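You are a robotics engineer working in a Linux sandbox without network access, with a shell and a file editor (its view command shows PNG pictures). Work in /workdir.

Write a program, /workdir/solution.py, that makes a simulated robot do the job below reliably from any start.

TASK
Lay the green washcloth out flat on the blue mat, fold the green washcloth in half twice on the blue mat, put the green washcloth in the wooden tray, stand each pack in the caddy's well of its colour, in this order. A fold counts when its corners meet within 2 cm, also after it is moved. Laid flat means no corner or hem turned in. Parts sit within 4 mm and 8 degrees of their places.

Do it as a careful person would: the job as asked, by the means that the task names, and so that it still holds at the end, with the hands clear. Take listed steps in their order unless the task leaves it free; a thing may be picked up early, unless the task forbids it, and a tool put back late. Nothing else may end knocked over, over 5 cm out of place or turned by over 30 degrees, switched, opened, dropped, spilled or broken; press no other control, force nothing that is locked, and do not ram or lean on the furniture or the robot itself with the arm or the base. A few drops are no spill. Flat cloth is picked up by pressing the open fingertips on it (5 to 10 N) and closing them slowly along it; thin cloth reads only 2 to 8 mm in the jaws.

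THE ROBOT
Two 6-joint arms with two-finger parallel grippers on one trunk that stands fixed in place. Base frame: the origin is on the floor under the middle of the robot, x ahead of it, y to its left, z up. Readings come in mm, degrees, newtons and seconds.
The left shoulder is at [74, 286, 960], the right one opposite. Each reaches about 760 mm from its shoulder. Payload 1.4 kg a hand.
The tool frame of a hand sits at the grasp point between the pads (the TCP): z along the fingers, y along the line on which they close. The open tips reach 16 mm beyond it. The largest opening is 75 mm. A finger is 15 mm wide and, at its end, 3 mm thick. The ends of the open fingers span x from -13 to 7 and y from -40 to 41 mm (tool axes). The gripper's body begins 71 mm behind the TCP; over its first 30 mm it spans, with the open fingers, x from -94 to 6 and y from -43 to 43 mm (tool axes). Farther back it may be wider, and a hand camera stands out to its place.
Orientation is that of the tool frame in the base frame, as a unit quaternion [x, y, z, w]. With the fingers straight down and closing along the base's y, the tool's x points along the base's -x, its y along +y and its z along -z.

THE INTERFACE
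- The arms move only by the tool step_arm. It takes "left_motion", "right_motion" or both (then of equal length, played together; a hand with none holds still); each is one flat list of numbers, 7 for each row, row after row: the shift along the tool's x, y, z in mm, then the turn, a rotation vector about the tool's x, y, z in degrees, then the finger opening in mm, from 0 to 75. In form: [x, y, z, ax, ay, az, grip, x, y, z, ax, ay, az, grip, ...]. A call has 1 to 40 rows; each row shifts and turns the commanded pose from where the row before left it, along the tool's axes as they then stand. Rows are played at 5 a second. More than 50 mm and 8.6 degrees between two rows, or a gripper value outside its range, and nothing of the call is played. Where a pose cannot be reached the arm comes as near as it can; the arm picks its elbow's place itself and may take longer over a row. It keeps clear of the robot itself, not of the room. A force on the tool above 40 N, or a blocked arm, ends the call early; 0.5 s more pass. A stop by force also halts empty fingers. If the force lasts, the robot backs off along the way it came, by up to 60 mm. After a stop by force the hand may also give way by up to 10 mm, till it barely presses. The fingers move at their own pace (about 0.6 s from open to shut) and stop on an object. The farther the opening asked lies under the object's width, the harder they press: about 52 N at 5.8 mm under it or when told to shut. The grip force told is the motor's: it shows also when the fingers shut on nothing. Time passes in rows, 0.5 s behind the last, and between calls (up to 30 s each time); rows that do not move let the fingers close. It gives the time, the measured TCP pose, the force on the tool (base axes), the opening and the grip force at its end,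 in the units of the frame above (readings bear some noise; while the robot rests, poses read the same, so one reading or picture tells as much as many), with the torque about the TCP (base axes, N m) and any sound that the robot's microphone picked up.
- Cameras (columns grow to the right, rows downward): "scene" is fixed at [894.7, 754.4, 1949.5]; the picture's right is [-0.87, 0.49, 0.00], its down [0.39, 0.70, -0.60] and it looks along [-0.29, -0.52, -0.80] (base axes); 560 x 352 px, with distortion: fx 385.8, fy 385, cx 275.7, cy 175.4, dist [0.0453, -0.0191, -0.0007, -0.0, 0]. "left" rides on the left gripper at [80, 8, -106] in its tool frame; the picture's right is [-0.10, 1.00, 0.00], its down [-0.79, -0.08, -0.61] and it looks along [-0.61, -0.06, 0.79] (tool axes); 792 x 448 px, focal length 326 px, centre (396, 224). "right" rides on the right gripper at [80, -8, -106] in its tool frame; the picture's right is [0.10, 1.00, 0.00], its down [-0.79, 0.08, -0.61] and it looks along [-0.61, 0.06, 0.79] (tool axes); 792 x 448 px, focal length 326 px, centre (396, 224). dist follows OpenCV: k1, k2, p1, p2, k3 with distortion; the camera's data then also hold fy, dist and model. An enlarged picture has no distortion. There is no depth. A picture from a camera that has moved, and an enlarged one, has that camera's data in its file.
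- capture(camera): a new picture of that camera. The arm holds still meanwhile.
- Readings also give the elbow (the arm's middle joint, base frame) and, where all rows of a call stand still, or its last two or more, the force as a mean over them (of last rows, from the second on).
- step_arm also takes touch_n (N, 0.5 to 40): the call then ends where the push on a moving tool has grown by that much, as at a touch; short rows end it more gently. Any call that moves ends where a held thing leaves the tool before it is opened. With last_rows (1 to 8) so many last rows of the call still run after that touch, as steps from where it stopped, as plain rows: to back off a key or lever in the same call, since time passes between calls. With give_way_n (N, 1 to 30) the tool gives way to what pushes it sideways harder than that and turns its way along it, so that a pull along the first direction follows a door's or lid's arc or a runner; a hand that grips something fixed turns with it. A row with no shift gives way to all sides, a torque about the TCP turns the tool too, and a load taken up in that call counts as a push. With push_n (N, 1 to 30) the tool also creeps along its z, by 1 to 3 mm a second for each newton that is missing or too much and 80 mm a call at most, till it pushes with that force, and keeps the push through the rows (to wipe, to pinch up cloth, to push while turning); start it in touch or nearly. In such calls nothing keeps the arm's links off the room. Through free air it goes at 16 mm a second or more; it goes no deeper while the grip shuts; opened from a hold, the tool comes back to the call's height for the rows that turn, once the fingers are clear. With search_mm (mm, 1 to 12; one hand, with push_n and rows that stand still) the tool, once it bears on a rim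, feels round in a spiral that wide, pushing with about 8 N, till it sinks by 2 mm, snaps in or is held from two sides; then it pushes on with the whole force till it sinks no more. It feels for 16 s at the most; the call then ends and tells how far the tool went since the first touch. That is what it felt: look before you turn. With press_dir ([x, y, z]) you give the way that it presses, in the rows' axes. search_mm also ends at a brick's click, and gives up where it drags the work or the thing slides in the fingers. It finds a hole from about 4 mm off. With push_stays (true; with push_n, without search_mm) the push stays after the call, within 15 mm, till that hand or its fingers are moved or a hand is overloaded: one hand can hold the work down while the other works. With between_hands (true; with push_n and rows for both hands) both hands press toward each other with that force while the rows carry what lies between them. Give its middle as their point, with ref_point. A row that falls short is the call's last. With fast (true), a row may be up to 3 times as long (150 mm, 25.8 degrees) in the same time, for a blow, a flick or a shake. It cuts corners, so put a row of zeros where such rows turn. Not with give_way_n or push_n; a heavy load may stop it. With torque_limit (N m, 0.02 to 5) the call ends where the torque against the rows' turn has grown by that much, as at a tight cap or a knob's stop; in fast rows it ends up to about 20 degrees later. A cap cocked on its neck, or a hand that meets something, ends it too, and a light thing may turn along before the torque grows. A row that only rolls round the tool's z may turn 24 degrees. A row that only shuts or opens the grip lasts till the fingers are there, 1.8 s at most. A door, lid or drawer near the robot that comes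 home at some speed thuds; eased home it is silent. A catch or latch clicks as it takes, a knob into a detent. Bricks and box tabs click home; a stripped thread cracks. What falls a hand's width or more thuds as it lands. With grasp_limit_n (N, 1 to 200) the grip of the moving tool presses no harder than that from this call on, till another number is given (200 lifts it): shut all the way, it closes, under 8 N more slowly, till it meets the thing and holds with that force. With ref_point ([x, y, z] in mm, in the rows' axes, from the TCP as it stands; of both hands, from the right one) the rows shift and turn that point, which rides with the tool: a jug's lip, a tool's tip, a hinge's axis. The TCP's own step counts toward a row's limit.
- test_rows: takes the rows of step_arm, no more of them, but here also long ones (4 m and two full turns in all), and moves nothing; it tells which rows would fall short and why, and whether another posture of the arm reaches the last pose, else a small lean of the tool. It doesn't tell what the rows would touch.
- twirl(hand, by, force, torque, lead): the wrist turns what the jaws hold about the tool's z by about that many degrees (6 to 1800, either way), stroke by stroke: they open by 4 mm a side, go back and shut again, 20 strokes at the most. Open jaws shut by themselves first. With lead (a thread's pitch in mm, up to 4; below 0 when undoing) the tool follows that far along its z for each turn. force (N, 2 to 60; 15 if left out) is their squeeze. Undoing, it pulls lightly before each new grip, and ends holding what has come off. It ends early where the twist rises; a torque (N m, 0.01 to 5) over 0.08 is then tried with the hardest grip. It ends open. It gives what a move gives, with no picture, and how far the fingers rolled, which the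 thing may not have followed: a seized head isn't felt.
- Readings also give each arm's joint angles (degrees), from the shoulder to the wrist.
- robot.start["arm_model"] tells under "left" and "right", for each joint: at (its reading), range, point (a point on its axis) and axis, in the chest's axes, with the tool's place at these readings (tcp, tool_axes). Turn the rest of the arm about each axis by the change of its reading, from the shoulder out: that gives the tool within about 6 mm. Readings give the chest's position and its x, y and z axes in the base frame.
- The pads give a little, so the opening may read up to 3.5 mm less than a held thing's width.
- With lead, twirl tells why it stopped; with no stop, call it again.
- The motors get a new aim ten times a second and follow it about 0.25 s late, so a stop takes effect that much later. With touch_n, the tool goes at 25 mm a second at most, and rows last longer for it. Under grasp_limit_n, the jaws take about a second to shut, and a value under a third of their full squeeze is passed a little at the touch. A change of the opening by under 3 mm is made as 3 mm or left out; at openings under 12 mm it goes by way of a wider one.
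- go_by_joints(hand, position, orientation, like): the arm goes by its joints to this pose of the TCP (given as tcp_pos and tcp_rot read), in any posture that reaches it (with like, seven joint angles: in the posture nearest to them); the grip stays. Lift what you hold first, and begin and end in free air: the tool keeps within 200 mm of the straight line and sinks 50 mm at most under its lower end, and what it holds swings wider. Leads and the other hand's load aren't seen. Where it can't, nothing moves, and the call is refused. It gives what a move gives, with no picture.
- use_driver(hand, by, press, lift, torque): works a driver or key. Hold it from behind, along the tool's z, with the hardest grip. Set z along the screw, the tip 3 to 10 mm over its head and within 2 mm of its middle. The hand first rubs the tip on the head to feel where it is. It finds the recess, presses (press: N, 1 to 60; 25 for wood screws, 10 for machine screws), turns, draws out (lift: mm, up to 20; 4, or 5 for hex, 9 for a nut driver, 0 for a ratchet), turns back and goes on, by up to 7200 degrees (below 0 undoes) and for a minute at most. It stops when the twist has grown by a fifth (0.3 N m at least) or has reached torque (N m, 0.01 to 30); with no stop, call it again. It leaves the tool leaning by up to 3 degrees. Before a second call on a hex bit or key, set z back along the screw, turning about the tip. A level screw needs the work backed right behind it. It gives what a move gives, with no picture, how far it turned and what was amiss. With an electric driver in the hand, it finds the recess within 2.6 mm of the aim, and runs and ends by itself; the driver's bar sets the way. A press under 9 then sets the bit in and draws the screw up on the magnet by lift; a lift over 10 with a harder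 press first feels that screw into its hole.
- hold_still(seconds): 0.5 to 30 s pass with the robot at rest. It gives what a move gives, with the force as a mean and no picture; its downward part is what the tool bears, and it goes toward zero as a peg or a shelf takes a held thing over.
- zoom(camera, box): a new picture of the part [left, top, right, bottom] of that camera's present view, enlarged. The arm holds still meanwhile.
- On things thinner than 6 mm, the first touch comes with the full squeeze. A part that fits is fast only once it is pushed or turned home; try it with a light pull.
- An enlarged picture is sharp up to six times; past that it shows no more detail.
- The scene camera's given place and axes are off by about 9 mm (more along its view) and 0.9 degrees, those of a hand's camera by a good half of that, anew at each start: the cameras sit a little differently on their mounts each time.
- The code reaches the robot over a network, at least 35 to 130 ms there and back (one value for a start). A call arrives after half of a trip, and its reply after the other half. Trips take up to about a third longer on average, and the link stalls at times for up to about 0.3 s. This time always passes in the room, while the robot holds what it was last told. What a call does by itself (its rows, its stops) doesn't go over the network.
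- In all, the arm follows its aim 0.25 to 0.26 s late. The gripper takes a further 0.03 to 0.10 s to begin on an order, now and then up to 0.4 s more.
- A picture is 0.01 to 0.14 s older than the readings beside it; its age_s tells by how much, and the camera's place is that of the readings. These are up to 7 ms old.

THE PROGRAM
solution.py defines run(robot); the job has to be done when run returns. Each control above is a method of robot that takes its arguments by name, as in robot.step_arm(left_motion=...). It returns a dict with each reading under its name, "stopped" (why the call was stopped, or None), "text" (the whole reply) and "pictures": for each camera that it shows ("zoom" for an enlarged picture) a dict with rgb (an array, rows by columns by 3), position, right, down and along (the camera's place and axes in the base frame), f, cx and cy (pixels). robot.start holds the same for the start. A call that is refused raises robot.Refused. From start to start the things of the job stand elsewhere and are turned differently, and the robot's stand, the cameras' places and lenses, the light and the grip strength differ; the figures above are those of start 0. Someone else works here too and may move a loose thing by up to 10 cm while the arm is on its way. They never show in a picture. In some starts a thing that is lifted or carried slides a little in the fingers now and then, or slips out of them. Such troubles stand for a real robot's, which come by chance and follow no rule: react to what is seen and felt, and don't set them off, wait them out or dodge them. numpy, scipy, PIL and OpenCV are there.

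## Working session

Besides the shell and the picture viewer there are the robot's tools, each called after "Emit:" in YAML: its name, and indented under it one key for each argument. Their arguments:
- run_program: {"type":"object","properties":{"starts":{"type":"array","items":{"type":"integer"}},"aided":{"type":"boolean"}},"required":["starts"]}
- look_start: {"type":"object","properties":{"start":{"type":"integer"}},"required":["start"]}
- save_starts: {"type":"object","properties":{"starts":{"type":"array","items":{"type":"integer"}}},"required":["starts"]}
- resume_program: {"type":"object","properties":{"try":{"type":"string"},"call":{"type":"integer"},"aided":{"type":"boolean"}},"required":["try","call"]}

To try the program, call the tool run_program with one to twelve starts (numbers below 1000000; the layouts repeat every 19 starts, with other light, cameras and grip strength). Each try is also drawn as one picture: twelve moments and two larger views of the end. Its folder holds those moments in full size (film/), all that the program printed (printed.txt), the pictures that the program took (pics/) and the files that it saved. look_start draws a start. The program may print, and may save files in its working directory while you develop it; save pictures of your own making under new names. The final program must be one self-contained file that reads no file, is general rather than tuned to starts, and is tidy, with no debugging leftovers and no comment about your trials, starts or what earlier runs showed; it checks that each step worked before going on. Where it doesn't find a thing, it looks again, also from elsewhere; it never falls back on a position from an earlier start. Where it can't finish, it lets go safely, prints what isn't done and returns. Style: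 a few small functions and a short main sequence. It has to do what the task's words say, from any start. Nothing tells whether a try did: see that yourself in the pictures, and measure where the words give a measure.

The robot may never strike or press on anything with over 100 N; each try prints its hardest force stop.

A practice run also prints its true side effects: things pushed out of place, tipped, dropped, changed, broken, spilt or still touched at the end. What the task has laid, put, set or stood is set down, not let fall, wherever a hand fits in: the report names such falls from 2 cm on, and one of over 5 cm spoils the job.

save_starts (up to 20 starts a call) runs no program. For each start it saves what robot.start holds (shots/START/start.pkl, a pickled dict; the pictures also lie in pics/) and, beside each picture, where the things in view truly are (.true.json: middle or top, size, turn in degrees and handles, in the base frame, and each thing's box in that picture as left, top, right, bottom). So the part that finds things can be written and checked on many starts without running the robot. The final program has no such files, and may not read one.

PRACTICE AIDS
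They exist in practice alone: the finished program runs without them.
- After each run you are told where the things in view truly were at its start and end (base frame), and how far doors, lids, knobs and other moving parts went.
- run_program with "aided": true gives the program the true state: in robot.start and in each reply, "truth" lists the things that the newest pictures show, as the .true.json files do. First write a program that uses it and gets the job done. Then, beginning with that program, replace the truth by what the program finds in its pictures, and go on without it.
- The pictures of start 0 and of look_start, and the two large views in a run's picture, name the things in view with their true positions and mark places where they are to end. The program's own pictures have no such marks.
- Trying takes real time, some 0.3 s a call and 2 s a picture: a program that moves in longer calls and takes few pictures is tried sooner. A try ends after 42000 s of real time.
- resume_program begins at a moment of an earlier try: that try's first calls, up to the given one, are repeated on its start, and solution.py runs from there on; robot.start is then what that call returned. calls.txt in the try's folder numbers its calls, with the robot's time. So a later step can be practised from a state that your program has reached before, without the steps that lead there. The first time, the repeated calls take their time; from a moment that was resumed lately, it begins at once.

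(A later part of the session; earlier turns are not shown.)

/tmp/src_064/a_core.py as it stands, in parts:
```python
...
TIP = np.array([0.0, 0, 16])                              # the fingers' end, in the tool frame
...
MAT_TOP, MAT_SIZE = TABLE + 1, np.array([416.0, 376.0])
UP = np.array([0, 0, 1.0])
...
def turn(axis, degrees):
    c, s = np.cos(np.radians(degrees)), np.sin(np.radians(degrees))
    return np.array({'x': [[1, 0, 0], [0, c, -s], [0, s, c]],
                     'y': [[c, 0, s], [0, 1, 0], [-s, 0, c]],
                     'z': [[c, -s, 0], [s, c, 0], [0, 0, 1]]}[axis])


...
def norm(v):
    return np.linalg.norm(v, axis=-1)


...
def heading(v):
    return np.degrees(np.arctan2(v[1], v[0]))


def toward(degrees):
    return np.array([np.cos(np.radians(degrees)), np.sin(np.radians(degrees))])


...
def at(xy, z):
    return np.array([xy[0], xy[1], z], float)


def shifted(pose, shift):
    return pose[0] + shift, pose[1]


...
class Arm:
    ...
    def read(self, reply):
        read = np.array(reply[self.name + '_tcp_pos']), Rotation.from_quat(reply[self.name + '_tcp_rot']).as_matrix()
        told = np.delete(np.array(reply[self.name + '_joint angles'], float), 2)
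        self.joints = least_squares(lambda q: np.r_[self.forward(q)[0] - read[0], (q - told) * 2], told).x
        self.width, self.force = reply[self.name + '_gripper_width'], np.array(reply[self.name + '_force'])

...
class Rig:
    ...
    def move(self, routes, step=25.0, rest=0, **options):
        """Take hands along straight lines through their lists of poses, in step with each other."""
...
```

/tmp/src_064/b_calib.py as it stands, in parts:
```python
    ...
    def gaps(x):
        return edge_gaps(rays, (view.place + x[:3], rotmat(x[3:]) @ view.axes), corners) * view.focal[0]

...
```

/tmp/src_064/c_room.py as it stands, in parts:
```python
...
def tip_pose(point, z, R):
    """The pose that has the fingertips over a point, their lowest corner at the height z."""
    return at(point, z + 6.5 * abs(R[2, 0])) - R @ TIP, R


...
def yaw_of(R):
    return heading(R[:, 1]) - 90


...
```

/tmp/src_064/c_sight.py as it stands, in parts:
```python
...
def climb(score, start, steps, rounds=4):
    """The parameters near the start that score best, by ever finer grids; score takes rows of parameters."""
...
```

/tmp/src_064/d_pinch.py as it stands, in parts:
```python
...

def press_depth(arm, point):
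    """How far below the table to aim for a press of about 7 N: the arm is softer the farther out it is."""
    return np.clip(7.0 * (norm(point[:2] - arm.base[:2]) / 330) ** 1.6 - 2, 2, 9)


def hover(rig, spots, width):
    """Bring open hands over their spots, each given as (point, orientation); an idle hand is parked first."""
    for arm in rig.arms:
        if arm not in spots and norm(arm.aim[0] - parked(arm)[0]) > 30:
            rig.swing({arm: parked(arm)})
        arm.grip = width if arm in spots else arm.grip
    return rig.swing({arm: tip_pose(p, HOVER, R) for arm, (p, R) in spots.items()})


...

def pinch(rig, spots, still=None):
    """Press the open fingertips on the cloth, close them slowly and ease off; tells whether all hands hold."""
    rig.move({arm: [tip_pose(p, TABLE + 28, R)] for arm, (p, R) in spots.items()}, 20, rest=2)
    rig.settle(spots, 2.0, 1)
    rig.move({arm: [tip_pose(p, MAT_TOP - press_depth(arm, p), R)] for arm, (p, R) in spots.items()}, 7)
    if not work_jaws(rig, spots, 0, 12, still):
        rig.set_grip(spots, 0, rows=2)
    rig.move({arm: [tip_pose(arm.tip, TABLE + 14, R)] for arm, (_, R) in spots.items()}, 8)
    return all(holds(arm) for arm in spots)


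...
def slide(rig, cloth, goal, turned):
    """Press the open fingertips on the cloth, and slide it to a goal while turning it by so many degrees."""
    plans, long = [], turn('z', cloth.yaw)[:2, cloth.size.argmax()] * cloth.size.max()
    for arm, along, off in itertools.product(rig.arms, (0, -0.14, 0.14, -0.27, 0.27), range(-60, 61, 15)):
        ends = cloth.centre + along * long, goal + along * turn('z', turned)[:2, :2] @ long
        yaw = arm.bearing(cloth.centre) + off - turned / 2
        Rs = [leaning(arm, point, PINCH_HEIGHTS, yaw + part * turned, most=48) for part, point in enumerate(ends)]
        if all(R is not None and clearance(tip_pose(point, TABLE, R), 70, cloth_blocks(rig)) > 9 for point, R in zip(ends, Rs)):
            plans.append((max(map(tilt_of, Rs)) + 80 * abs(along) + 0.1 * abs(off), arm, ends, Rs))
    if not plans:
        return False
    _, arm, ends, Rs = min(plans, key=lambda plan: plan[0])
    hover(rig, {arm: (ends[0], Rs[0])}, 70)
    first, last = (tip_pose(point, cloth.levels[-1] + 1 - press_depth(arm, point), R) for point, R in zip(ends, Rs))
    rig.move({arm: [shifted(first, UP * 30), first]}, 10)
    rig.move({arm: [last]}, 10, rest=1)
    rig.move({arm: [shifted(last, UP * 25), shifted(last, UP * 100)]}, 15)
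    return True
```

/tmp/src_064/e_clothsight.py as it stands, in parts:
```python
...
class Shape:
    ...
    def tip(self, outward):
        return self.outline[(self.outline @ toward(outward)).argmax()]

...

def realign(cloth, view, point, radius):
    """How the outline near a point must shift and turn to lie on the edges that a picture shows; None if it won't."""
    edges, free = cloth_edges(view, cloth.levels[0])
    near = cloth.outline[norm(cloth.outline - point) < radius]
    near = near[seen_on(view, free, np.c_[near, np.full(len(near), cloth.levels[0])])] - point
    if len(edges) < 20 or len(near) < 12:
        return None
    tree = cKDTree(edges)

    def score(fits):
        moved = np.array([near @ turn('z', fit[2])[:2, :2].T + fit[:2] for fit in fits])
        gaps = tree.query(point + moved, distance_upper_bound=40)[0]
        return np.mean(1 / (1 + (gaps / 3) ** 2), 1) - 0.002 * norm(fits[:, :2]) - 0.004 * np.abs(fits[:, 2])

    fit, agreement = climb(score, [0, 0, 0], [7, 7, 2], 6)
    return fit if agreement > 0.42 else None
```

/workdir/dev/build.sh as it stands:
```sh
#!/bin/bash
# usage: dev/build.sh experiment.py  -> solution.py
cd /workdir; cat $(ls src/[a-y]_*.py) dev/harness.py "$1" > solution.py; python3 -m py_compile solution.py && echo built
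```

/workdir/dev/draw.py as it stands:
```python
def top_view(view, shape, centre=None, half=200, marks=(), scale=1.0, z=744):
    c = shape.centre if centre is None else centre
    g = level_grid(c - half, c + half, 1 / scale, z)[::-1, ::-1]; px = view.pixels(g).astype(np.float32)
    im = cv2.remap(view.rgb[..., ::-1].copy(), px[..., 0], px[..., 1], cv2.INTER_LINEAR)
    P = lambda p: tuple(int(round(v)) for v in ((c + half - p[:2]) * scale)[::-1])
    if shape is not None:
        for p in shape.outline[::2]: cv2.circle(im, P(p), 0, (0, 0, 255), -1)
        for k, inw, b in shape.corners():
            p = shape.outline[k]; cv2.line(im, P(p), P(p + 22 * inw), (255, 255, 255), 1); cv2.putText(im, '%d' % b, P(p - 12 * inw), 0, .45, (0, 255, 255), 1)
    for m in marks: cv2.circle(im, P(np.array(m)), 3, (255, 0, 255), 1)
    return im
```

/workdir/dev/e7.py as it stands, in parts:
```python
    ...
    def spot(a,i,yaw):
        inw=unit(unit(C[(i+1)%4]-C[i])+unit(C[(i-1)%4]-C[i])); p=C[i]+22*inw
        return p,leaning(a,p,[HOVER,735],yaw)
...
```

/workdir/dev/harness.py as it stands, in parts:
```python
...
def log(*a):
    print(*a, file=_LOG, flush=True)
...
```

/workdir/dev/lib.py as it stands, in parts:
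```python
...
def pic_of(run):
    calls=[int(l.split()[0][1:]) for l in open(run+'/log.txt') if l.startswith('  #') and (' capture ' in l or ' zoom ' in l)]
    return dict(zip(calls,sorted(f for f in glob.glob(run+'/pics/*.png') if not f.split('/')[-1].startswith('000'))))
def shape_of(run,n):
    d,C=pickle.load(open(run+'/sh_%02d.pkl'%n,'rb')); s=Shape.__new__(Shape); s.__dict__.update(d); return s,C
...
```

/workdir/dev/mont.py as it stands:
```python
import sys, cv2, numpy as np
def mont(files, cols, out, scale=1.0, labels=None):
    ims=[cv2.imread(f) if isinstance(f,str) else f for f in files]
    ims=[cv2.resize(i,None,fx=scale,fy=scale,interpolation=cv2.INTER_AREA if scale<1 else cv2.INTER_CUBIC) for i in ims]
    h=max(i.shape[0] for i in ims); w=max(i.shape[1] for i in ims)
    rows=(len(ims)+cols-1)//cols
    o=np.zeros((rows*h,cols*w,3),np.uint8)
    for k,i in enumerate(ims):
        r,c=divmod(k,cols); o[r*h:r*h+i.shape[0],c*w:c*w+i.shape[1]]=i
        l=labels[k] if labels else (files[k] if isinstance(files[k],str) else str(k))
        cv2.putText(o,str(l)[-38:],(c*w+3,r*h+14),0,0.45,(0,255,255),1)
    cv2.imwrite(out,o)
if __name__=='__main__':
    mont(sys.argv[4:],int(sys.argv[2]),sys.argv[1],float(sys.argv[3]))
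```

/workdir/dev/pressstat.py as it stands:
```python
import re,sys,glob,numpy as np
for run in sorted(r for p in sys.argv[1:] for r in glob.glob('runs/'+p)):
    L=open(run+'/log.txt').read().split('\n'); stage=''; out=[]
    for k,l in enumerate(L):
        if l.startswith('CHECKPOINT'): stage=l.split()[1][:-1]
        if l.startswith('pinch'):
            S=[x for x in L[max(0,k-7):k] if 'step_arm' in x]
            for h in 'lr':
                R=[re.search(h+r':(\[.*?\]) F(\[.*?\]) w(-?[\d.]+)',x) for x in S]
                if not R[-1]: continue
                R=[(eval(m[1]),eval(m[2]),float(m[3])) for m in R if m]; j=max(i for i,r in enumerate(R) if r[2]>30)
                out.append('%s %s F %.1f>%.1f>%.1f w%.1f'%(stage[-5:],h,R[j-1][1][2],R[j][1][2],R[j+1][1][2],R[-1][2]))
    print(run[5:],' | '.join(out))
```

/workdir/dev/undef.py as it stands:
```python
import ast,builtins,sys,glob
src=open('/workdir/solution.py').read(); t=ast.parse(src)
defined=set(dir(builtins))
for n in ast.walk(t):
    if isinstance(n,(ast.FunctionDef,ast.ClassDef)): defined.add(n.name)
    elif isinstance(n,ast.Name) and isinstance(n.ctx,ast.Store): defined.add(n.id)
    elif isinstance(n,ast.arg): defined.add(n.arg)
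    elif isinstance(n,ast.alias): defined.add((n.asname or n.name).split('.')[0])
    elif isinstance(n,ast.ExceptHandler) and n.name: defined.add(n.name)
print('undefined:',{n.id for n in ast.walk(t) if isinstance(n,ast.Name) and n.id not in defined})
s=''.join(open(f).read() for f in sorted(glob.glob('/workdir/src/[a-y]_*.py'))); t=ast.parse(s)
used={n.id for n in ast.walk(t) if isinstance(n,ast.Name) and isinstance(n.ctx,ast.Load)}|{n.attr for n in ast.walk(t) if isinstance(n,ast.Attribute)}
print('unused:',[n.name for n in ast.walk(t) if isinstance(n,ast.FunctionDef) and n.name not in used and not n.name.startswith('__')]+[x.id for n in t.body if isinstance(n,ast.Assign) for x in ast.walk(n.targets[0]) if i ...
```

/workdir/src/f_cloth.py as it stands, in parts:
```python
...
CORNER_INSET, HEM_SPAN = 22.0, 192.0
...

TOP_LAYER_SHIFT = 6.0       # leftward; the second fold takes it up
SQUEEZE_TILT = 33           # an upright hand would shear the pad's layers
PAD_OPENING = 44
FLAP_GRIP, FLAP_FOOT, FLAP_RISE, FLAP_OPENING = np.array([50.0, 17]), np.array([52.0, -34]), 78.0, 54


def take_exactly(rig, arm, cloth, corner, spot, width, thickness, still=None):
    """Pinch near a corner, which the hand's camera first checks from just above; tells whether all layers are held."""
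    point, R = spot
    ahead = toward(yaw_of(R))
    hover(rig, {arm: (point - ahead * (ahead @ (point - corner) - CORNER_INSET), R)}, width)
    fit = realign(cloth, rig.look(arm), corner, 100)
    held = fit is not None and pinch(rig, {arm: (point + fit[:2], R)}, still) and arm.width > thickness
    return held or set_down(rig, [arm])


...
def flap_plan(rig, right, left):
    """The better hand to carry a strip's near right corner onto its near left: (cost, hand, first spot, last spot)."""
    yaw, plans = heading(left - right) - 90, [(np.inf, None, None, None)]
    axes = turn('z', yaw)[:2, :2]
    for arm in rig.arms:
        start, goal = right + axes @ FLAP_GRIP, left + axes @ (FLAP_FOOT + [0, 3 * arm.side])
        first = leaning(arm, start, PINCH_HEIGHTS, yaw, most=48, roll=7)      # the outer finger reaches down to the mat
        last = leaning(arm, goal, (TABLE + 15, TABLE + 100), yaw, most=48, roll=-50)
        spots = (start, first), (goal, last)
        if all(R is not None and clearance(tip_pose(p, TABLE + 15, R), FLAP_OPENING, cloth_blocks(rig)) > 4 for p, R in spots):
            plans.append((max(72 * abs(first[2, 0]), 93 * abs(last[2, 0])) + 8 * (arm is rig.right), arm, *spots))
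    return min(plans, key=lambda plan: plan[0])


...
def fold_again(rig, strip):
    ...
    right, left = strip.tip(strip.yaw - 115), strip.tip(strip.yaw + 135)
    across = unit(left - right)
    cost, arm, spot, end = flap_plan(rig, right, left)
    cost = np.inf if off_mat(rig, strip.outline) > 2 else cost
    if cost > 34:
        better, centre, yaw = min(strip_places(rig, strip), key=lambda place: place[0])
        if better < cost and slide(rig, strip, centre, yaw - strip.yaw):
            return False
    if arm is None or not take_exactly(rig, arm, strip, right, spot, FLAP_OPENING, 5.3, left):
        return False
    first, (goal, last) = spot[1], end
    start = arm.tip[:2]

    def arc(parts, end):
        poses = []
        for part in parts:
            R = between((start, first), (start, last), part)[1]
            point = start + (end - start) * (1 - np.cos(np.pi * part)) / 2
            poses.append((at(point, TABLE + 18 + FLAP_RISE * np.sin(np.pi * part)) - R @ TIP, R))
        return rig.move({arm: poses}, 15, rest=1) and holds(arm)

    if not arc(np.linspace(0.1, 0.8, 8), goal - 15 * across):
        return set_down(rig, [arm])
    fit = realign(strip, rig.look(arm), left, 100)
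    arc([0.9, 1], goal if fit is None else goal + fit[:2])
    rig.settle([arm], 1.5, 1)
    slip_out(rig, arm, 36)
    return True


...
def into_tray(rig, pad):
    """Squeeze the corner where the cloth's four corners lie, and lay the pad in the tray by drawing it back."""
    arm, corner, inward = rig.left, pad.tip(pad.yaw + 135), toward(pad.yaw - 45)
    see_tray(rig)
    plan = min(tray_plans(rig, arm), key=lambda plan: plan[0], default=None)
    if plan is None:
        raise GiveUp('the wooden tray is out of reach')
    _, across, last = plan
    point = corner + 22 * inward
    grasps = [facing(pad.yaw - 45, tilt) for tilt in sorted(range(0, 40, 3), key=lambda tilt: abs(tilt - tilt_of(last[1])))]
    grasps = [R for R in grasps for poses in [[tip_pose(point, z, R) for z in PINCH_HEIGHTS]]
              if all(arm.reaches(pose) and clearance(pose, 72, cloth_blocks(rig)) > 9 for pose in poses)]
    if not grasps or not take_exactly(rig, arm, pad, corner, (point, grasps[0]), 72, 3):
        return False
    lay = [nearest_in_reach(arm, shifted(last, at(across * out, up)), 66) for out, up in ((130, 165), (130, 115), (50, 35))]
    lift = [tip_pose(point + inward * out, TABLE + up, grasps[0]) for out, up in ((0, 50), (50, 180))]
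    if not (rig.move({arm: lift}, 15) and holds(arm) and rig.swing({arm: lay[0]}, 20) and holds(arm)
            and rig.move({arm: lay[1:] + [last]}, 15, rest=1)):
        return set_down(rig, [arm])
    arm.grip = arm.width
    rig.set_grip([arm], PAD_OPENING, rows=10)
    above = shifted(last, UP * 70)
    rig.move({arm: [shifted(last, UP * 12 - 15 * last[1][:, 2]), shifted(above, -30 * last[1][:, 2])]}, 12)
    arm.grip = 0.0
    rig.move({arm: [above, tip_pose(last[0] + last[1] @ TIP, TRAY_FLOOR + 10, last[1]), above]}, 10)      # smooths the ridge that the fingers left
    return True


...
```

```bash
cd /workdir && python3 - <<'E'
import re
def sub(path, old, new):
    s=open(path).read(); assert s.count(old)==1,(path,old,s.count(old)); open(path,'w').write(s.replace(old,new))
sub('src/d_pinch.py','''def press_depth(arm, point):
    """How far below the table to aim for a press of about 7 N: the arm is softer the farther out it is."""
    return np.clip(7.0 * (norm(point[:2] - arm.base[:2]) / 330) ** 1.6 - 2, 2, 9)
''','''def press(rig, spots, layers):
    """Lower the fingertips onto so many layers until each hand presses with about 7 N; gives their aims' heights."""
    softness = {arm: np.clip((norm(p - arm.base[:2]) / 330) ** 1.6, 0.5, 1.6) for arm, (p, _) in spots.items()}    # mm per N
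    heights = {arm: MAT_TOP + 2.5 * layers - 5 * softness[arm] for arm in spots}
    for _ in range(4):
        rig.move({arm: [tip_pose(p, heights[arm], R)] for arm, (p, R) in spots.items()}, 7)
        if all(arm.force[2] > 6.2 for arm in spots):
            break
        heights = {arm: z - np.clip((7.5 - arm.force[2]) * softness[arm], 0, 4) for arm, z in heights.items()}
''')
sub('src/d_pinch.py','''def pinch(rig, spots, still=None):''','''def pinch(rig, spots, still=None, layers=1):''')
sub('src/d_pinch.py','''    rig.move({arm: [tip_pose(p, MAT_TOP - press_depth(arm, p), R)] for arm, (p, R) in spots.items()}, 7)
''','''    press(rig, spots, layers)
''')
sub('src/d_pinch.py','''    first, last = (tip_pose(point, cloth.levels[-1] + 1 - press_depth(arm, point), R) for point, R in zip(ends, Rs))
    rig.move({arm: [shifted(first, UP * 30), first]}, 10)
''','''    press(rig, {arm: (ends[0], Rs[0])}, 2)
    last = tip_pose(ends[1], (arm.aim[0] + arm.aim[1] @ TIP)[2] - 6.5 * abs(Rs[0][2, 0]), Rs[1])
''')
sub('src/d_pinch.py','''with about 7 N; gives their aims' heights."""''','''with about 7 N."""''')
sub('src/f_cloth.py','''def take_exactly(rig, arm, cloth, corner, spot, width, thickness, still=None):
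    """Pinch near a corner, which the hand's camera first checks from just above; tells whether all layers are held."""
    point, R = spot
    ahead = toward(yaw_of(R))
    hover(rig, {arm: (point - ahead * (ahead @ (point - corner) - CORNER_INSET), R)}, width)
    fit = realign(cloth, rig.look(arm), corner, 100)
    held = fit is not None and pinch(rig, {arm: (point + fit[:2], R)}, still) and arm.width > thickness
''','''def take_exactly(rig, arm, cloth, corner, spot, width, layers, thickness, still=None):
    """Pinch near a corner, which the hand's camera first checks from just above; tells whether all layers are held."""
    hover(rig, {arm: spot}, width)
    fit = realign(cloth, rig.look(arm), corner, 100)
    held = fit is not None and pinch(rig, {arm: (spot[0] + fit[:2], spot[1])}, still, layers) and arm.width > thickness
''')
sub('src/f_cloth.py','spot, FLAP_OPENING, 5.3, left)','spot, FLAP_OPENING, 1, 5.3, left)')
sub('src/f_cloth.py','(point, grasps[0]), 72, 3)','(point, grasps[0]), 72, 4, 3)')
sub('src/f_cloth.py','np.array([50.0, 17]), np.array([52.0, -34])','np.array([22.0, 17]), np.array([22.0, -35])')
sub('src/f_cloth.py','left + axes @ (FLAP_FOOT + [0, 3 * arm.side])','left + axes @ FLAP_FOOT')
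sub('src/f_cloth.py','TOP_LAYER_SHIFT = 6.0','TOP_LAYER_SHIFT = 8.5')
sub('src/f_cloth.py','''    fit = realign(strip, rig.look(arm), left, 100)
    arc([0.9, 1], goal if fit is None else goal + fit[:2])
''','''    moved = np.zeros(3)
    for look in range(4):       # the lower half slides a little with each move of the flap
        fit = realign(strip, rig.look(arm), left, 100, moved)
        change, moved = (0, moved) if fit is None else (norm((fit - moved)[:2]), fit)
        if look and change < 3:
            break
        arc([0.91], goal + moved[:2])
    arc([1], goal + moved[:2])
''')
sub('src/e_clothsight.py','def realign(cloth, view, point, radius):','def realign(cloth, view, point, radius, guess=np.zeros(3)):')
sub('src/e_clothsight.py','''- 0.002 * norm(fits[:, :2]) - 0.004 * np.abs(fits[:, 2])

    fit, agreement = climb(score, [0, 0, 0], [7, 7, 2], 6)''','''- norm((fits - guess) * [0.002, 0.002, 0.004])

    fit, agreement = climb(score, guess, [7, 7, 2], 6)''')
E
grep -n "press_depth" src/*.py; cat > dev/e36.py <<'E'
# cloth only, with snapshots in fold 2
exec(open('/workdir/dev/e25.py').read())
_slip=slip_out
def slip_out(rig,arm,width):
    C=gaps(rig,'before release'); log('TIP',arm.name,arm.tip.round(1),'yaw %.1f'%yaw_of(arm.aim[1]),'tilt %.0f'%np.degrees(np.arcsin(abs(arm.aim[1][2,0])))); _slip(rig,arm,width)
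E
dev/build.sh dev/e36.py; python3 dev/undef.py
```

```text
built
undefined: set()
unused: []
```

```bash
cd /workdir && python3 - <<'E'
def sub(path, old, new):
    s=open(path).read(); assert s.count(old)==1,(path,old,s.count(old)); open(path,'w').write(s.replace(old,new))
s=open('src/d_pinch.py').read(); a=s.index('def press('); b=s.index('def hover(')
s=s[:a]+'''def softness(arm, point):
    """By how many mm an arm yields to a newton from below."""
    return np.clip((norm(point - arm.base[:2]) / 330) ** 1.6, 0.5, 1.6)


def press(rig, spots, layers):
    """Lower the fingertips onto so many layers until each hand presses with about 7 N."""
    heights = {arm: MAT_TOP + 2.5 * layers - 5 * softness(arm, p) for arm, (p, _) in spots.items()}
    for _ in range(4):
        rig.move({arm: [tip_pose(p, heights[arm], R)] for arm, (p, R) in spots.items()}, 7)
        if all(arm.force[2] > 6.2 for arm in spots):
            break
        for arm, (p, _) in spots.items():
            heights[arm] -= np.clip((7.5 - arm.force[2]) * softness(arm, p), 0, 4)
    return heights


'''+s[b:]
open('src/d_pinch.py','w').write(s)
sub('src/d_pinch.py','''    press(rig, {arm: (ends[0], Rs[0])}, 2)
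    last = tip_pose(ends[1], (arm.aim[0] + arm.aim[1] @ TIP)[2] - 6.5 * abs(Rs[0][2, 0]), Rs[1])
''','''    height = press(rig, {arm: (ends[0], Rs[0])}, 2)[arm]
    last = tip_pose(ends[1], height + 7 * (softness(arm, ends[0]) - softness(arm, ends[1])), Rs[1])
''')
sub('src/d_pinch.py','with about 7 N."""','with about 7 N; gives the heights aimed at."""')
E
dev/build.sh dev/e36.py; python3 dev/undef.py
```

```text
built
undefined: set()
unused: []
```

Emit:
run_program:
  starts: [7,0,3,14,9,6,12,4]
  aided: true

```text
start 7: the program ran to its end; ended at 299 s after 160 calls; force stops 0; side effects: none; picture: runs/068_start7/film.png
truly, at the start (base frame, mm): green washcloth middle [468.0, 354.0, 755.0], its own corners [[539.0, 348.0, 761.0], [537.0, 283.0, 745.0], [476.0, 233.0, 745.0], [353.0, 431.0, 745.0]], 45% lying open; blue mat top [528.0, 0.0, 741.0], turned -90.0 degrees; towel basket top [681.0, 336.0, 745.0], turned -76.0 degrees; baby shampoo bottle middle [350.0, -275.0, 795.0], turned -99.0 degrees; hair rinse bottle middle [361.0, -427.0, 790.0], turned 9.0 degrees; curl spray can middle [450.0, -422.0, 792.0], turned 77.0 degrees; hair butter jar middle [446.0, -221.0, 767.0], turned -83.0 degrees; scalp oil bottle middle [453.0, -281.0, 775.0], turned 92.0 degrees; hair foam bottle middle [588.0, -463.0, 782.0], turned 94.0 degrees; white hair wash caddy middle [588.0, -310.0, 755.0], turned -90.0 degrees
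truly, at the end (base frame, mm): green washcloth middle [682.0, 336.0, 760.0], its own corners [[613.0, 386.0, 751.0], [628.0, 391.0, 748.0], [614.0, 383.0, 767.0], [608.0, 378.0, 758.0]], 25% lying open; blue mat top [528.0, 0.0, 741.0], turned -90.0 degrees; towel basket top [681.0, 336.0, 745.0], turned -76.0 degrees; baby shampoo bottle middle [350.0, -275.0, 795.0], turned -99.0 degrees; hair rinse bottle middle [361.0, -427.0, 790.0], turned 9.0 degrees; curl spray can middle [450.0, -422.0, 792.0], turned 77.0 degrees; hair butter jar middle [446.0, -221.0, 767.0], turned -83.0 degrees; scalp oil bottle middle [453.0, -281.0, 775.0], turned 92.0 degrees; hair foam bottle middle [588.0, -463.0, 782.0], turned 94.0 degrees; white hair wash caddy middle [588.0, -310.0, 755.0], turned -90.0 degrees; yellow toddler t-shirt middle [547.0, 641.0, 760.0], its own corners (two of the hem, then the upper outer ends) [[502.0, 663.0, 741.0], [534.0, 659.0, 742.0], [485.0, 672.0, 743.0], [577.0, 588.0, 741.0]], the middle of its top edge [554.0, 711.0, 742.0], 28% lying open
done

start 0: the program ran to its end; ended at 316 s after 169 calls; force stops 0; side effects: none; picture: runs/068_start0/film.png
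truly, at the start (base frame, mm): green washcloth middle [509.0, 242.0, 756.0], its own corners [[581.0, 235.0, 762.0], [576.0, 175.0, 744.0], [522.0, 122.0, 750.0], [416.0, 325.0, 744.0]], 42% lying open; blue mat top [578.0, -100.0, 741.0], turned -90.0 degrees; towel basket top [782.0, 207.0, 745.0], turned -103.0 degrees; baby shampoo bottle middle [371.0, -461.0, 795.0], turned 174.0 degrees; hair rinse bottle middle [669.0, -570.0, 790.0], turned -144.0 degrees; curl spray can middle [480.0, -338.0, 792.0], turned 32.0 degrees; hair butter jar middle [407.0, -554.0, 767.0], turned -141.0 degrees; scalp oil bottle middle [413.0, -333.0, 775.0], turned -147.0 degrees; hair foam bottle middle [460.0, -412.0, 782.0], turned -41.0 degrees
truly, at the end (base frame, mm): green washcloth middle [768.0, 204.0, 760.0], its own corners [[690.0, 196.0, 753.0], [695.0, 195.0, 748.0], [682.0, 177.0, 761.0], [681.0, 176.0, 754.0]], 26% lying open; blue mat top [578.0, -100.0, 741.0], turned -90.0 degrees; towel basket top [782.0, 207.0, 745.0], turned -103.0 degrees; baby shampoo bottle middle [371.0, -461.0, 795.0], turned 174.0 degrees; hair rinse bottle middle [669.0, -570.0, 790.0], turned -144.0 degrees; curl spray can middle [480.0, -338.0, 792.0], turned 32.0 degrees; hair butter jar middle [407.0, -554.0, 767.0], turned -141.0 degrees; scalp oil bottle middle [413.0, -333.0, 775.0], turned -147.0 degrees; hair foam bottle middle [460.0, -412.0, 782.0], turned -41.0 degrees; yellow toddler t-shirt middle [597.0, 541.0, 760.0], its own corners (two of the hem, then the upper outer ends) [[552.0, 563.0, 741.0], [584.0, 559.0, 742.0], [535.0, 572.0, 743.0], [627.0, 488.0, 741.0]], the middle of its top edge [604.0, 611.0, 742.0], 28% lying open; white hair wash caddy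 middle [638.0, -410.0, 755.0], turned -90.0 degrees
done

start 3: the program ran to its end; ended at 359 s after 208 calls; force stops 0; side effects: none; picture: runs/068_start3/film.png
truly, at the start (base frame, mm): green washcloth middle [453.0, 415.0, 755.0], its own corners [[533.0, 416.0, 765.0], [523.0, 341.0, 743.0], [454.0, 293.0, 743.0], [347.0, 500.0, 744.0]], 46% lying open; blue mat top [528.0, 50.0, 741.0], turned -90.0 degrees; towel basket top [742.0, 369.0, 745.0], turned -102.0 degrees; baby shampoo bottle middle [441.0, -255.0, 795.0], turned -49.0 degrees; hair rinse bottle middle [472.0, -399.0, 790.0], turned 119.0 degrees; curl spray can middle [412.0, -330.0, 792.0], turned 169.0 degrees; hair butter jar middle [332.0, -356.0, 767.0], turned -20.0 degrees; scalp oil bottle middle [394.0, -392.0, 775.0], turned -177.0 degrees; hair foam bottle middle [351.0, -229.0, 782.0], turned 165.0 degrees; white hair wash caddy middle [588.0, -260.0, 755.0], turned -90.0 degrees
truly, at the end (base frame, mm): green washcloth middle [746.0, 370.0, 761.0], its own corners [[663.0, 335.0, 754.0], [671.0, 328.0, 748.0], [678.0, 330.0, 767.0], [678.0, 323.0, 759.0]], 25% lying open; blue mat top [528.0, 50.0, 741.0], turned -90.0 degrees; towel basket top [742.0, 369.0, 745.0], turned -102.0 degrees; baby shampoo bottle middle [441.0, -255.0, 795.0], turned -49.0 degrees; hair rinse bottle middle [472.0, -399.0, 790.0], turned 119.0 degrees; curl spray can middle [412.0, -330.0, 792.0], turned 169.0 degrees; hair butter jar middle [332.0, -356.0, 767.0], turned -20.0 degrees; scalp oil bottle middle [394.0, -392.0, 775.0], turned -177.0 degrees; hair foam bottle middle [351.0, -229.0, 782.0], turned 165.0 degrees; white hair wash caddy middle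 [588.0, -260.0, 755.0], turned -90.0 degrees
done

start 14: the program ran to its end; ended at 344 s after 169 calls; force stops 0; side effects: none; picture: runs/068_start14/film.png
truly, at the start (base frame, mm): green washcloth middle [460.0, 364.0, 755.0], its own corners [[539.0, 356.0, 746.0], [523.0, 292.0, 745.0], [381.0, 232.0, 743.0], [373.0, 481.0, 743.0]], 51% lying open; blue mat top [528.0, 0.0, 741.0], turned -90.0 degrees; towel basket top [735.0, 336.0, 745.0], turned -90.0 degrees; baby shampoo bottle middle [432.0, -367.0, 795.0], turned 134.0 degrees; hair rinse bottle middle [328.0, -250.0, 790.0], turned 162.0 degrees; curl spray can middle [328.0, -404.0, 792.0], turned 132.0 degrees; hair butter jar middle [384.0, -467.0, 767.0], turned 10.0 degrees; scalp oil bottle middle [412.0, -236.0, 775.0], turned -150.0 degrees; hair foam bottle middle [364.0, -343.0, 782.0], turned 71.0 degrees; white hair wash caddy middle [588.0, -310.0, 755.0], turned -90.0 degrees
truly, at the end (base frame, mm): green washcloth middle [733.0, 329.0, 763.0], its own corners [[654.0, 300.0, 758.0], [672.0, 277.0, 749.0], [667.0, 281.0, 776.0], [663.0, 284.0, 767.0]], 25% lying open; blue mat top [528.0, 0.0, 741.0], turned -90.0 degrees; towel basket top [735.0, 336.0, 745.0], turned -90.0 degrees; baby shampoo bottle middle [432.0, -367.0, 795.0], turned 134.0 degrees; hair rinse bottle middle [328.0, -250.0, 790.0], turned 162.0 degrees; curl spray can middle [328.0, -404.0, 792.0], turned 132.0 degrees; hair butter jar middle [384.0, -467.0, 767.0], turned 10.0 degrees; scalp oil bottle middle [412.0, -236.0, 775.0], turned -150.0 degrees; hair foam bottle middle [364.0, -343.0, 782.0], turned 71.0 degrees; white hair wash caddy middle [588.0, -310.0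, 755.0], turned -90.0 degrees; yellow toddler t-shirt middle [547.0, 641.0, 760.0], its own corners (two of the hem, then the upper outer ends) [[502.0, 663.0, 741.0], [534.0, 659.0, 742.0], [485.0, 672.0, 743.0], [577.0, 588.0, 741.0]], the middle of its top edge [554.0, 711.0, 742.0], 28% lying open
done

start 9: the program ran to its end; ended at 349 s after 183 calls; force stops 0; side effects: none; picture: runs/068_start9/film.png
truly, at the start (base frame, mm): green washcloth middle [489.0, 192.0, 754.0], its own corners [[566.0, 170.0, 747.0], [550.0, 104.0, 743.0], [408.0, 71.0, 743.0], [411.0, 319.0, 744.0]], 52% lying open; blue mat top [578.0, -150.0, 741.0], turned -90.0 degrees; towel basket top [755.0, 177.0, 745.0], turned -114.0 degrees; baby shampoo bottle middle [409.0, -637.0, 795.0], turned 147.0 degrees; hair rinse bottle middle [527.0, -533.0, 790.0], turned -137.0 degrees; curl spray can middle [450.0, -504.0, 792.0], turned -86.0 degrees; hair butter jar middle [479.0, -626.0, 767.0], turned -103.0 degrees; scalp oil bottle middle [505.0, -476.0, 775.0], turned 17.0 degrees; hair foam bottle middle [430.0, -416.0, 782.0], turned 100.0 degrees
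truly, at the end (base frame, mm): green washcloth middle [743.0, 171.0, 760.0], its own corners [[669.0, 152.0, 754.0], [663.0, 151.0, 748.0], [666.0, 132.0, 759.0], [666.0, 133.0, 753.0]], 26% lying open; blue mat top [578.0, -150.0, 741.0], turned -90.0 degrees; towel basket top [755.0, 177.0, 745.0], turned -114.0 degrees; baby shampoo bottle middle [409.0, -637.0, 795.0], turned 147.0 degrees; hair rinse bottle middle [527.0, -533.0, 790.0], turned -137.0 degrees; curl spray can middle [450.0, -504.0, 792.0], turned -86.0 degrees; hair butter jar middle [479.0, -626.0, 767.0], turned -103.0 degrees; scalp oil bottle middle [505.0, -476.0, 775.0], turned 17.0 degrees; hair foam bottle middle [430.0, -416.0, 782.0], turned 100.0 degrees; yellow toddler t-shirt middle [597.0, 491.0, 760.0], its own corners (two of the hem, then the upper outer ends) [[552.0, 513.0, 741.0], [584.0, 509.0, 742.0], [535.0, 522.0, 743.0], [627.0, 438.0, 741.0]], the middle of its top edge [604.0, 561.0, 742.0], 28% lying open; white hair wash caddy middle [638.0, -460.0, 755.0], turned -90.0 degrees
done

start 6: the program ran to its end; ended at 336 s after 179 calls; force stops 0; side effects: none; picture: runs/068_start6/film.png
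truly, at the start (base frame, mm): green washcloth middle [443.0, 364.0, 758.0], its own corners [[514.0, 386.0, 766.0], [520.0, 307.0, 743.0], [511.0, 275.0, 747.0], [333.0, 421.0, 763.0]], 36% lying open; blue mat top [528.0, 0.0, 741.0], turned -90.0 degrees; towel basket top [672.0, 320.0, 745.0], turned -95.0 degrees; baby shampoo bottle middle [361.0, -239.0, 795.0], turned -172.0 degrees; hair rinse bottle middle [416.0, -341.0, 790.0], turned 156.0 degrees; curl spray can middle [398.0, -420.0, 792.0], turned 79.0 degrees; hair butter jar middle [459.0, -262.0, 767.0], turned -33.0 degrees; scalp oil bottle middle [352.0, -480.0, 775.0], turned -24.0 degrees; hair foam bottle middle [563.0, -464.0, 782.0], turned -120.0 degrees; white hair wash caddy middle [588.0, -310.0, 755.0], turned -90.0 degrees
truly, at the end (base frame, mm): green washcloth middle [674.0, 320.0, 759.0], its own corners [[613.0, 271.0, 748.0], [617.0, 268.0, 767.0], [599.0, 263.0, 758.0], [607.0, 256.0, 749.0]], 26% lying open; blue mat top [528.0, 0.0, 741.0], turned -90.0 degrees; towel basket top [672.0, 320.0, 745.0], turned -95.0 degrees; baby shampoo bottle middle [361.0, -239.0, 795.0], turned -172.0 degrees; hair rinse bottle middle [416.0, -341.0, 790.0], turned 156.0 degrees; curl spray can middle [398.0, -420.0, 792.0], turned 79.0 degrees; hair butter jar middle [459.0, -262.0, 767.0], turned -33.0 degrees; scalp oil bottle middle [352.0, -480.0, 775.0], turned -24.0 degrees; hair foam bottle middle [563.0, -464.0, 782.0], turned -120.0 degrees; white hair wash caddy middle [588.0, -310.0, 755.0], turned -90.0 degrees; yellow toddler t-shirt middle [547.0, 641.0, 760.0], its own corners (two of the hem, then the upper outer ends) [[502.0, 663.0, 741.0], [534.0, 659.0, 742.0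], [485.0, 672.0, 743.0], [577.0, 588.0, 741.0]], the middle of its top edge [554.0, 711.0, 742.0], 28% lying open; wooden tray middle [672.0, 320.0, 760.0], turned -95.0 degrees
done

start 12: the program ran to its end; ended at 356 s after 194 calls; force stops 0; side effects: none; picture: runs/068_start12/film.png
truly, at the start (base frame, mm): green washcloth middle [384.0, 308.0, 757.0], its own corners [[472.0, 336.0, 752.0], [465.0, 249.0, 743.0], [446.0, 216.0, 756.0], [267.0, 372.0, 749.0]], 40% lying open; blue mat top [478.0, -50.0, 741.0], turned -90.0 degrees; towel basket top [685.0, 274.0, 745.0], turned -113.0 degrees; baby shampoo bottle middle [338.0, -337.0, 795.0], turned -120.0 degrees; hair rinse bottle middle [298.0, -413.0, 790.0], turned 119.0 degrees; curl spray can middle [398.0, -412.0, 792.0], turned -117.0 degrees; hair butter jar middle [367.0, -525.0, 767.0], turned 151.0 degrees; scalp oil bottle middle [333.0, -276.0, 775.0], turned 106.0 degrees; hair foam bottle middle [527.0, -518.0, 782.0], turned 109.0 degrees; white hair wash caddy middle [538.0, -360.0, 755.0], turned -90.0 degrees
truly, at the end (base frame, mm): green washcloth middle [685.0, 270.0, 759.0], its own corners [[607.0, 243.0, 754.0], [606.0, 244.0, 748.0], [607.0, 225.0, 762.0], [606.0, 226.0, 755.0]], 26% lying open; blue mat top [478.0, -50.0, 741.0], turned -90.0 degrees; towel basket top [685.0, 274.0, 745.0], turned -113.0 degrees; baby shampoo bottle middle [338.0, -337.0, 795.0], turned -120.0 degrees; hair rinse bottle middle [298.0, -413.0, 790.0], turned 119.0 degrees; curl spray can middle [398.0, -412.0, 792.0], turned -117.0 degrees; hair butter jar middle [367.0, -525.0, 767.0], turned 151.0 degrees; scalp oil bottle middle [333.0, -276.0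, 775.0], turned 106.0 degrees; hair foam bottle middle [527.0, -518.0, 782.0], turned 109.0 degrees; white hair wash caddy middle [538.0, -360.0, 755.0], turned -90.0 degrees; yellow toddler t-shirt middle [497.0, 592.0, 760.0], its own corners (two of the hem, then the upper outer ends) [[452.0, 613.0, 741.0], [484.0, 609.0, 742.0], [435.0, 622.0, 743.0], [527.0, 538.0, 741.0]], the middle of its top edge [504.0, 661.0, 742.0], 28% lying open
done

start 4: the program ran to its end; ended at 289 s after 162 calls; force stops 0; side effects: none; picture: runs/068_start4/film.png
truly, at the start (base frame, mm): green washcloth middle [311.0, 382.0, 754.0], its own corners [[390.0, 372.0, 749.0], [376.0, 309.0, 745.0], [231.0, 248.0, 743.0], [214.0, 500.0, 743.0]], 53% lying open; blue mat top [428.0, 0.0, 741.0], turned -90.0 degrees; towel basket top [646.0, 323.0, 745.0], turned -84.0 degrees; baby shampoo bottle middle [354.0, -324.0, 795.0], turned 28.0 degrees; hair rinse bottle middle [363.0, -250.0, 790.0], turned 83.0 degrees; curl spray can middle [242.0, -270.0, 792.0], turned 23.0 degrees; hair butter jar middle [413.0, -450.0, 767.0], turned 179.0 degrees; scalp oil bottle middle [248.0, -325.0, 775.0], turned -3.0 degrees; hair foam bottle middle [249.0, -433.0, 782.0], turned 61.0 degrees; white hair wash caddy middle [488.0, -310.0, 755.0], turned -90.0 degrees; wooden tray middle [646.0, 323.0, 760.0], turned -84.0 degrees
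truly, at the end (base frame, mm): green washcloth middle [653.0, 322.0, 760.0], its own corners [[591.0, 378.0, 753.0], [592.0, 376.0, 748.0], [581.0, 367.0, 764.0], [580.0, 368.0, 758.0]], 25% lying open; blue mat top [428.0, 0.0, 741.0], turned -90.0 degrees; towel basket top [646.0, 324.0, 745.0], turned -84.0 degrees; baby shampoo bottle middle [354.0, -324.0, 795.0], turned 28.0 degrees; hair rinse bottle middle [363.0, -250.0, 790.0], turned 83.0 degrees; curl spray can middle [242.0, -270.0, 792.0], turned 23.0 degrees; hair butter jar middle [413.0, -450.0, 767.0], turned 179.0 degrees; scalp oil bottle middle [248.0, -325.0, 775.0], turned -3.0 degrees; hair foam bottle middle [249.0, -433.0, 782.0], turned 61.0 degrees; white hair wash caddy middle [488.0, -310.0, 755.0], turned -90.0 degrees; yellow toddler t-shirt middle [447.0, 642.0, 760.0], its own corners (two of the hem, then the upper outer ends) [[402.0, 663.0, 741.0], [434.0, 659.0, 742.0], [385.0, 672.0, 743.0], [477.0, 588.0, 741.0]], the middle of its top edge [454.0, 711.0, 742.0], 28% lying open; wooden tray middle [646.0, 324.0, 760.0], turned -84.0 degrees
done
```

```bash
cd /workdir; python3 dev/foldstat.py '068*'; python3 dev/pressstat.py '068*' | sed 's/_flat[^|]*| //g'
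```

```text
068_start0   f1 L(  3, -1) R(-10, 16) | 2-1(  0,  4) 3-4( -5,  4) 4-1(-14, -8) sp 21 | tray 23 dz 13
068_start12  f1 L(  4,  2) R( -9, 16) | 2-1(  6,  6) 3-4( -2,  5) 4-1( -8,-10) sp 21 | tray 18 dz 14
068_start14  f1 L(  5,  4) R( -4, 14) | 2-1(  9,  6) 3-4( -1, 10) 4-1(  0,-14) sp 22 | tray 28 dz 27
068_start3   f1 L(  6, -1) R( -9, 15) | 2-1(  6,  6) 3-4( -4,  4) 4-1( -3,-17) sp 25 | tray 20 dz 19
068_start4   f1 L( 10,  8) R( -7, 17) | 2-1( 11,  8) 3-4( -6, -3) 4-1(  1,  1) sp 19 | tray 15 dz 16
068_start6   f1 L( -6,  4) R(-11, 11) | 2-1(-12,  7) 3-4( -8, 17) 4-1( 12, -2) sp 26 | tray 19 dz 19
068_start7   f1 L(  4,  5) R( -7, 16) | 2-1(  7,  7) 3-4( -9,  3) 4-1( 11,  3) sp 11 | tray 24 dz 19
068_start9   f1 L(  5,  4) R( -2, 13) | 2-1(  7,  5) 3-4(  2,  7) 4-1( -7, -8) sp 19 | tray 21 dz 11
mean [ 3.8  3.2 -7.5 14.7  4.2  6.1 -4.1  5.9 -1.  -6.9 20.4]
sd   [4.1 2.7 2.9 1.8 6.8 1.2 3.4 5.4 8.5 6.6 4.1]
068_start0 _once l F 4.5>7.3>3.3 w4.4 | _once r F 4.4>7.6>4.5 w4.1 | again r F 5.1>6.8>4.0 w7.8 | _tray l F 4.3>6.9>4.6 w10.5
068_start12 _once l F 4.4>7.2>4.6 w4.5 | _once r F 4.8>8.0>5.0 w3.8 | _once l F 6.7>6.9>3.6 w4.9 | _once r F 6.1>7.9>4.6 w3.8 | again l F 5.7>6.8>3.2 w8.8 | _tray l F 3.6>6.2>4.7 w8.8
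068_start14 _once l F 6.8>6.9>6.5 w4.5 | _once r F 5.5>7.0>5.6 w3.5 | again l F 0.2>6.7>1.5 w6.1 | _tray l F 5.6>9.4>7.1 w9.9
068_start3 _once l F 5.9>7.8>5.4 w5.5 | _once r F 5.9>7.4>5.9 w3.9 | _once l F 4.4>7.0>5.2 w5.5 | _once r F 3.6>6.4>3.4 w3.9 | again l F -0.8>6.3>3.2 w6.6 | _tray l F 6.1>9.3>7.9 w9.0
068_start4 _once l F 6.2>7.1>6.9 w3.8 | _once r F 7.2>6.6>5.9 w3.5 | again l F 0.6>6.6>2.3 w7.7 | _tray l F 1.3>8.7>8.5 w8.0
068_start6 _once l F 5.5>6.9>3.8 w3.8 | _once r F 4.0>7.6>7.3 w4.2 | again l F -0.2>6.4>2.9 w6.5 | _tray l F 4.6>7.5>1.9 w8.4
068_start7 _once l F 4.5>6.4>5.0 w4.3 | _once r F 5.6>6.7>5.6 w3.8 | again l F -0.4>8.0>2.2 w8.4 | _tray l F 5.5>6.6>6.8 w8.4
068_start9 _once l F 6.2>6.8>5.1 w5.3 | _once r F 8.6>6.0>5.4 w4.6 | again r F 5.2>6.6>5.9 w6.3 | _tray l F 5.9>7.3>5.1 w8.2
```

```bash
cd /workdir && cat > dev/relstat.py <<'E'
exec(open('/workdir/dev/lib.py').read())
import re
rows=[]
for run in sorted(r for p in sys.argv[1:] for r in glob.glob('runs/'+p)):
  L=open(run+'/log.txt').read().split('\n')
  for k in [i for i,l in enumerate(L) if l.startswith('TIP')]:
    j=max(i for i in range(k) if L[i].startswith('CHECKPOINT fold_again')); n=int([l for l in L[:j] if l.startswith('SEE')][-1].split()[1])
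    s,C0=shape_of(run,n); T=lambda l:np.array(eval(re.search(r'\[\[.*?\]\]',l)[0]),float)
    Z=T([l for l in L[:j] if l.startswith('TRUE')][-1])[:,2]
    right,left=s.tip(s.yaw-115),s.tip(s.yaw+135); A=turn('z',heading(left-right)-90)[:2,:2]
    o=np.argsort(-(C0@A)[:,1]); a,b=o[:2],o[2:]; o=[*a[np.argsort(Z[a])],*b[np.argsort(-Z[b])]]
    B=T(L[k-1])[o]; E=T([l for l in L[k:] if l.startswith('TRUE')][0])[o]; tip=np.array(re.search(r'\[(.*?)\]',L[k])[1].split(),float)
    fits=[eval(l.split('->')[1]) for l in L[j:k] if l.startswith('realign')]; w=[float(re.findall(r' w(-?[\d.]+)',l)[0]) for l in L[j:k] if 'step_arm' in l][-1]
    f=lambda v:'(%3.0f,%3.0f)'%tuple(v[:2]@A); last=[x for x in fits if x][-1]
    r=np.r_[(left+last[:2]-B[0,:2])@A,(tip-B[0])[:2]@A,(E[0]-B[0])[:2]@A,(E[2]-E[0])[:2]@A,(E[3]-E[0])[:2]@A]; rows.append(r)
    print(run[5:].ljust(11),L[k].split()[1][0],'t'+L[k].split()[-1].ljust(2),'w%.1f'%w,'n%d%s'%(len(fits)-1,'!'*fits.count(None)),'seen-L1',f(left+last[:2]-B[0,:2]),'tip-L1',f(tip-B[0]),'z%2.0f'%(tip[2]-740),'L3-tip',f(B[2]-tip),'%2.0f'%(B[2,2]-tip[2]),'L4-tip',f(B[3]-tip),'%2.0f'%(B[3,2]-tip[2]),'rel',f(E[0]-B[0]),'2-1',f(E[1]-E[0]),'3-1',f(E[2]-E[0]),'4-1',f(E[3]-E[0]),'z4 %2.0f'%(E[3,2]-740))
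print('mean',np.mean(rows,0).round(1)); print('sd  ',np.std(rows,0).round(1))
E
python3 dev/relstat.py '068*'
```

```text
068_start0  r t19 w6.8 n2 seen-L1 ( -5,  1) tip-L1 ( 18,-35) z20 L3-tip (-32, -2)  2 L4-tip (-18,-11)  2 rel ( -2, -3) 2-1 (  0,  4) 3-1 (-19, -3) 4-1 (-14, -7) z4 27
068_start12 l t0  w8.4 n2 seen-L1 (  6,  3) tip-L1 ( 28,-34) z20 L3-tip (-22, 18) 22 L4-tip (-24,  7)  7 rel ( -0,  2) 2-1 (  7,  6) 3-1 (-10, -4) 4-1 ( -8, -9) z4 21
068_start14 l t0  w6.1 n2 seen-L1 (  0, -4) tip-L1 ( 22,-39) z18 L3-tip (-12, 28) 22 L4-tip (-18,  1)  9 rel (  2,  2) 2-1 (  9,  6) 3-1 ( -1, -4) 4-1 ( -0,-14) z4 25
068_start3  l t0  w6.2 n2 seen-L1 (  6, -1) tip-L1 ( 27,-38) z16 L3-tip (-27, 22) 19 L4-tip (-21, -4) 13 rel ( -1, -1) 2-1 (  7,  5) 3-1 ( -7,-12) 4-1 ( -4,-17) z4 26
068_start4  l t0  w7.0 n4 seen-L1 (  7,  1) tip-L1 ( 29,-34) z19 L3-tip (-30, 21) 18 L4-tip (-24,  1) 16 rel ( -4,  0) 2-1 ( 11,  8) 3-1 ( -5, -2) 4-1 (  1,  1) z4 25
068_start6  l t0  w6.5 n4 seen-L1 ( -8,  5) tip-L1 ( 11,-30) z17 L3-tip (-10, 30) 25 L4-tip ( -8,  8)  9 rel ( -1,  2) 2-1 (-12,  7) 3-1 (  4, 15) 4-1 ( 11, -2) z4 29
068_start7  l t0  w6.2 n4 seen-L1 (  5,  3) tip-L1 ( 27,-32) z17 L3-tip (-17, 23) 25 L4-tip (-13, -6)  5 rel ( -2, -1) 2-1 (  6,  8) 3-1 (  1,  6) 4-1 ( 11,  3) z4 26
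068_start9  r t6  w6.3 n2 seen-L1 ( -3, -0) tip-L1 ( 19,-34) z18 L3-tip (-26, 23) 17 L4-tip (-23, -3)  7 rel ( -4, -3) 2-1 (  7,  5) 3-1 ( -6, -0) 4-1 ( -7, -8) z4 27
mean [  1.    0.9  22.6 -34.5  -1.4  -0.3  -5.3  -0.6  -1.3  -6.6]
sd   [5.5 2.5 5.9 2.7 1.8 2.  6.7 7.7 8.3 6.6]
```

```bash
cd /workdir && cat > /tmp/a.py <<'E'
exec(open('/workdir/dev/lib.py').read())
import re
rows=[]
for run in ['runs/068_start%d'%k for k in (0,6,7,12)]:
    P=pic_of(run); L=open(run+'/log.txt').read().split('\n'); k=[i for i,l in enumerate(L) if l.startswith('TIP')][-1]; j=max(i for i in range(k) if L[i].startswith('CHECKPOINT fold_again'))
    calls=[int(l.split()[0][1:]) for l in L[j:k] if ' capture ' in l and 'scene' not in l]
    n=int([l for l in L[k:] if l.startswith('SEE')][0].split()[1])
    ims=[cv2.resize(cv2.imread(P[c])[:300,130:730],(480,240)) for c in (calls[0],calls[1],calls[-1])]+[cv2.resize(cv2.imread(run+'/t_%02d.png'%n),(240,240))]
    rows.append(np.hstack(ims)); print(run,[l for l in L[j:k] if l.startswith('realign')][0].split('->')[1],[l.split('->')[0][6:50] for l in L[j:k] if l.startswith('pinch')])
cv2.imwrite('/tmp/m.png',np.vstack(rows))
E
python3 /tmp/a.py
```

```text
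runs/068_start0  [-1.8, -1.1, 0.8] ['({right:([501.2, -174.1] R(18,7))} [409.3, 4']
runs/068_start6  [2.0, -2.2, 1.5] ['({left:([376.2, -65.5] R(-20,9))} [433.9, 16']
runs/068_start7  [1.31, -1.09, 0.88] ['({left:([388.9, -96.3] R(-6,19))} [392.3, 14']
runs/068_start12  [0.2, -3.9, 2.4] ['({left:([357.1, -125.5] R(-1,22))} [341.0, 1']
```

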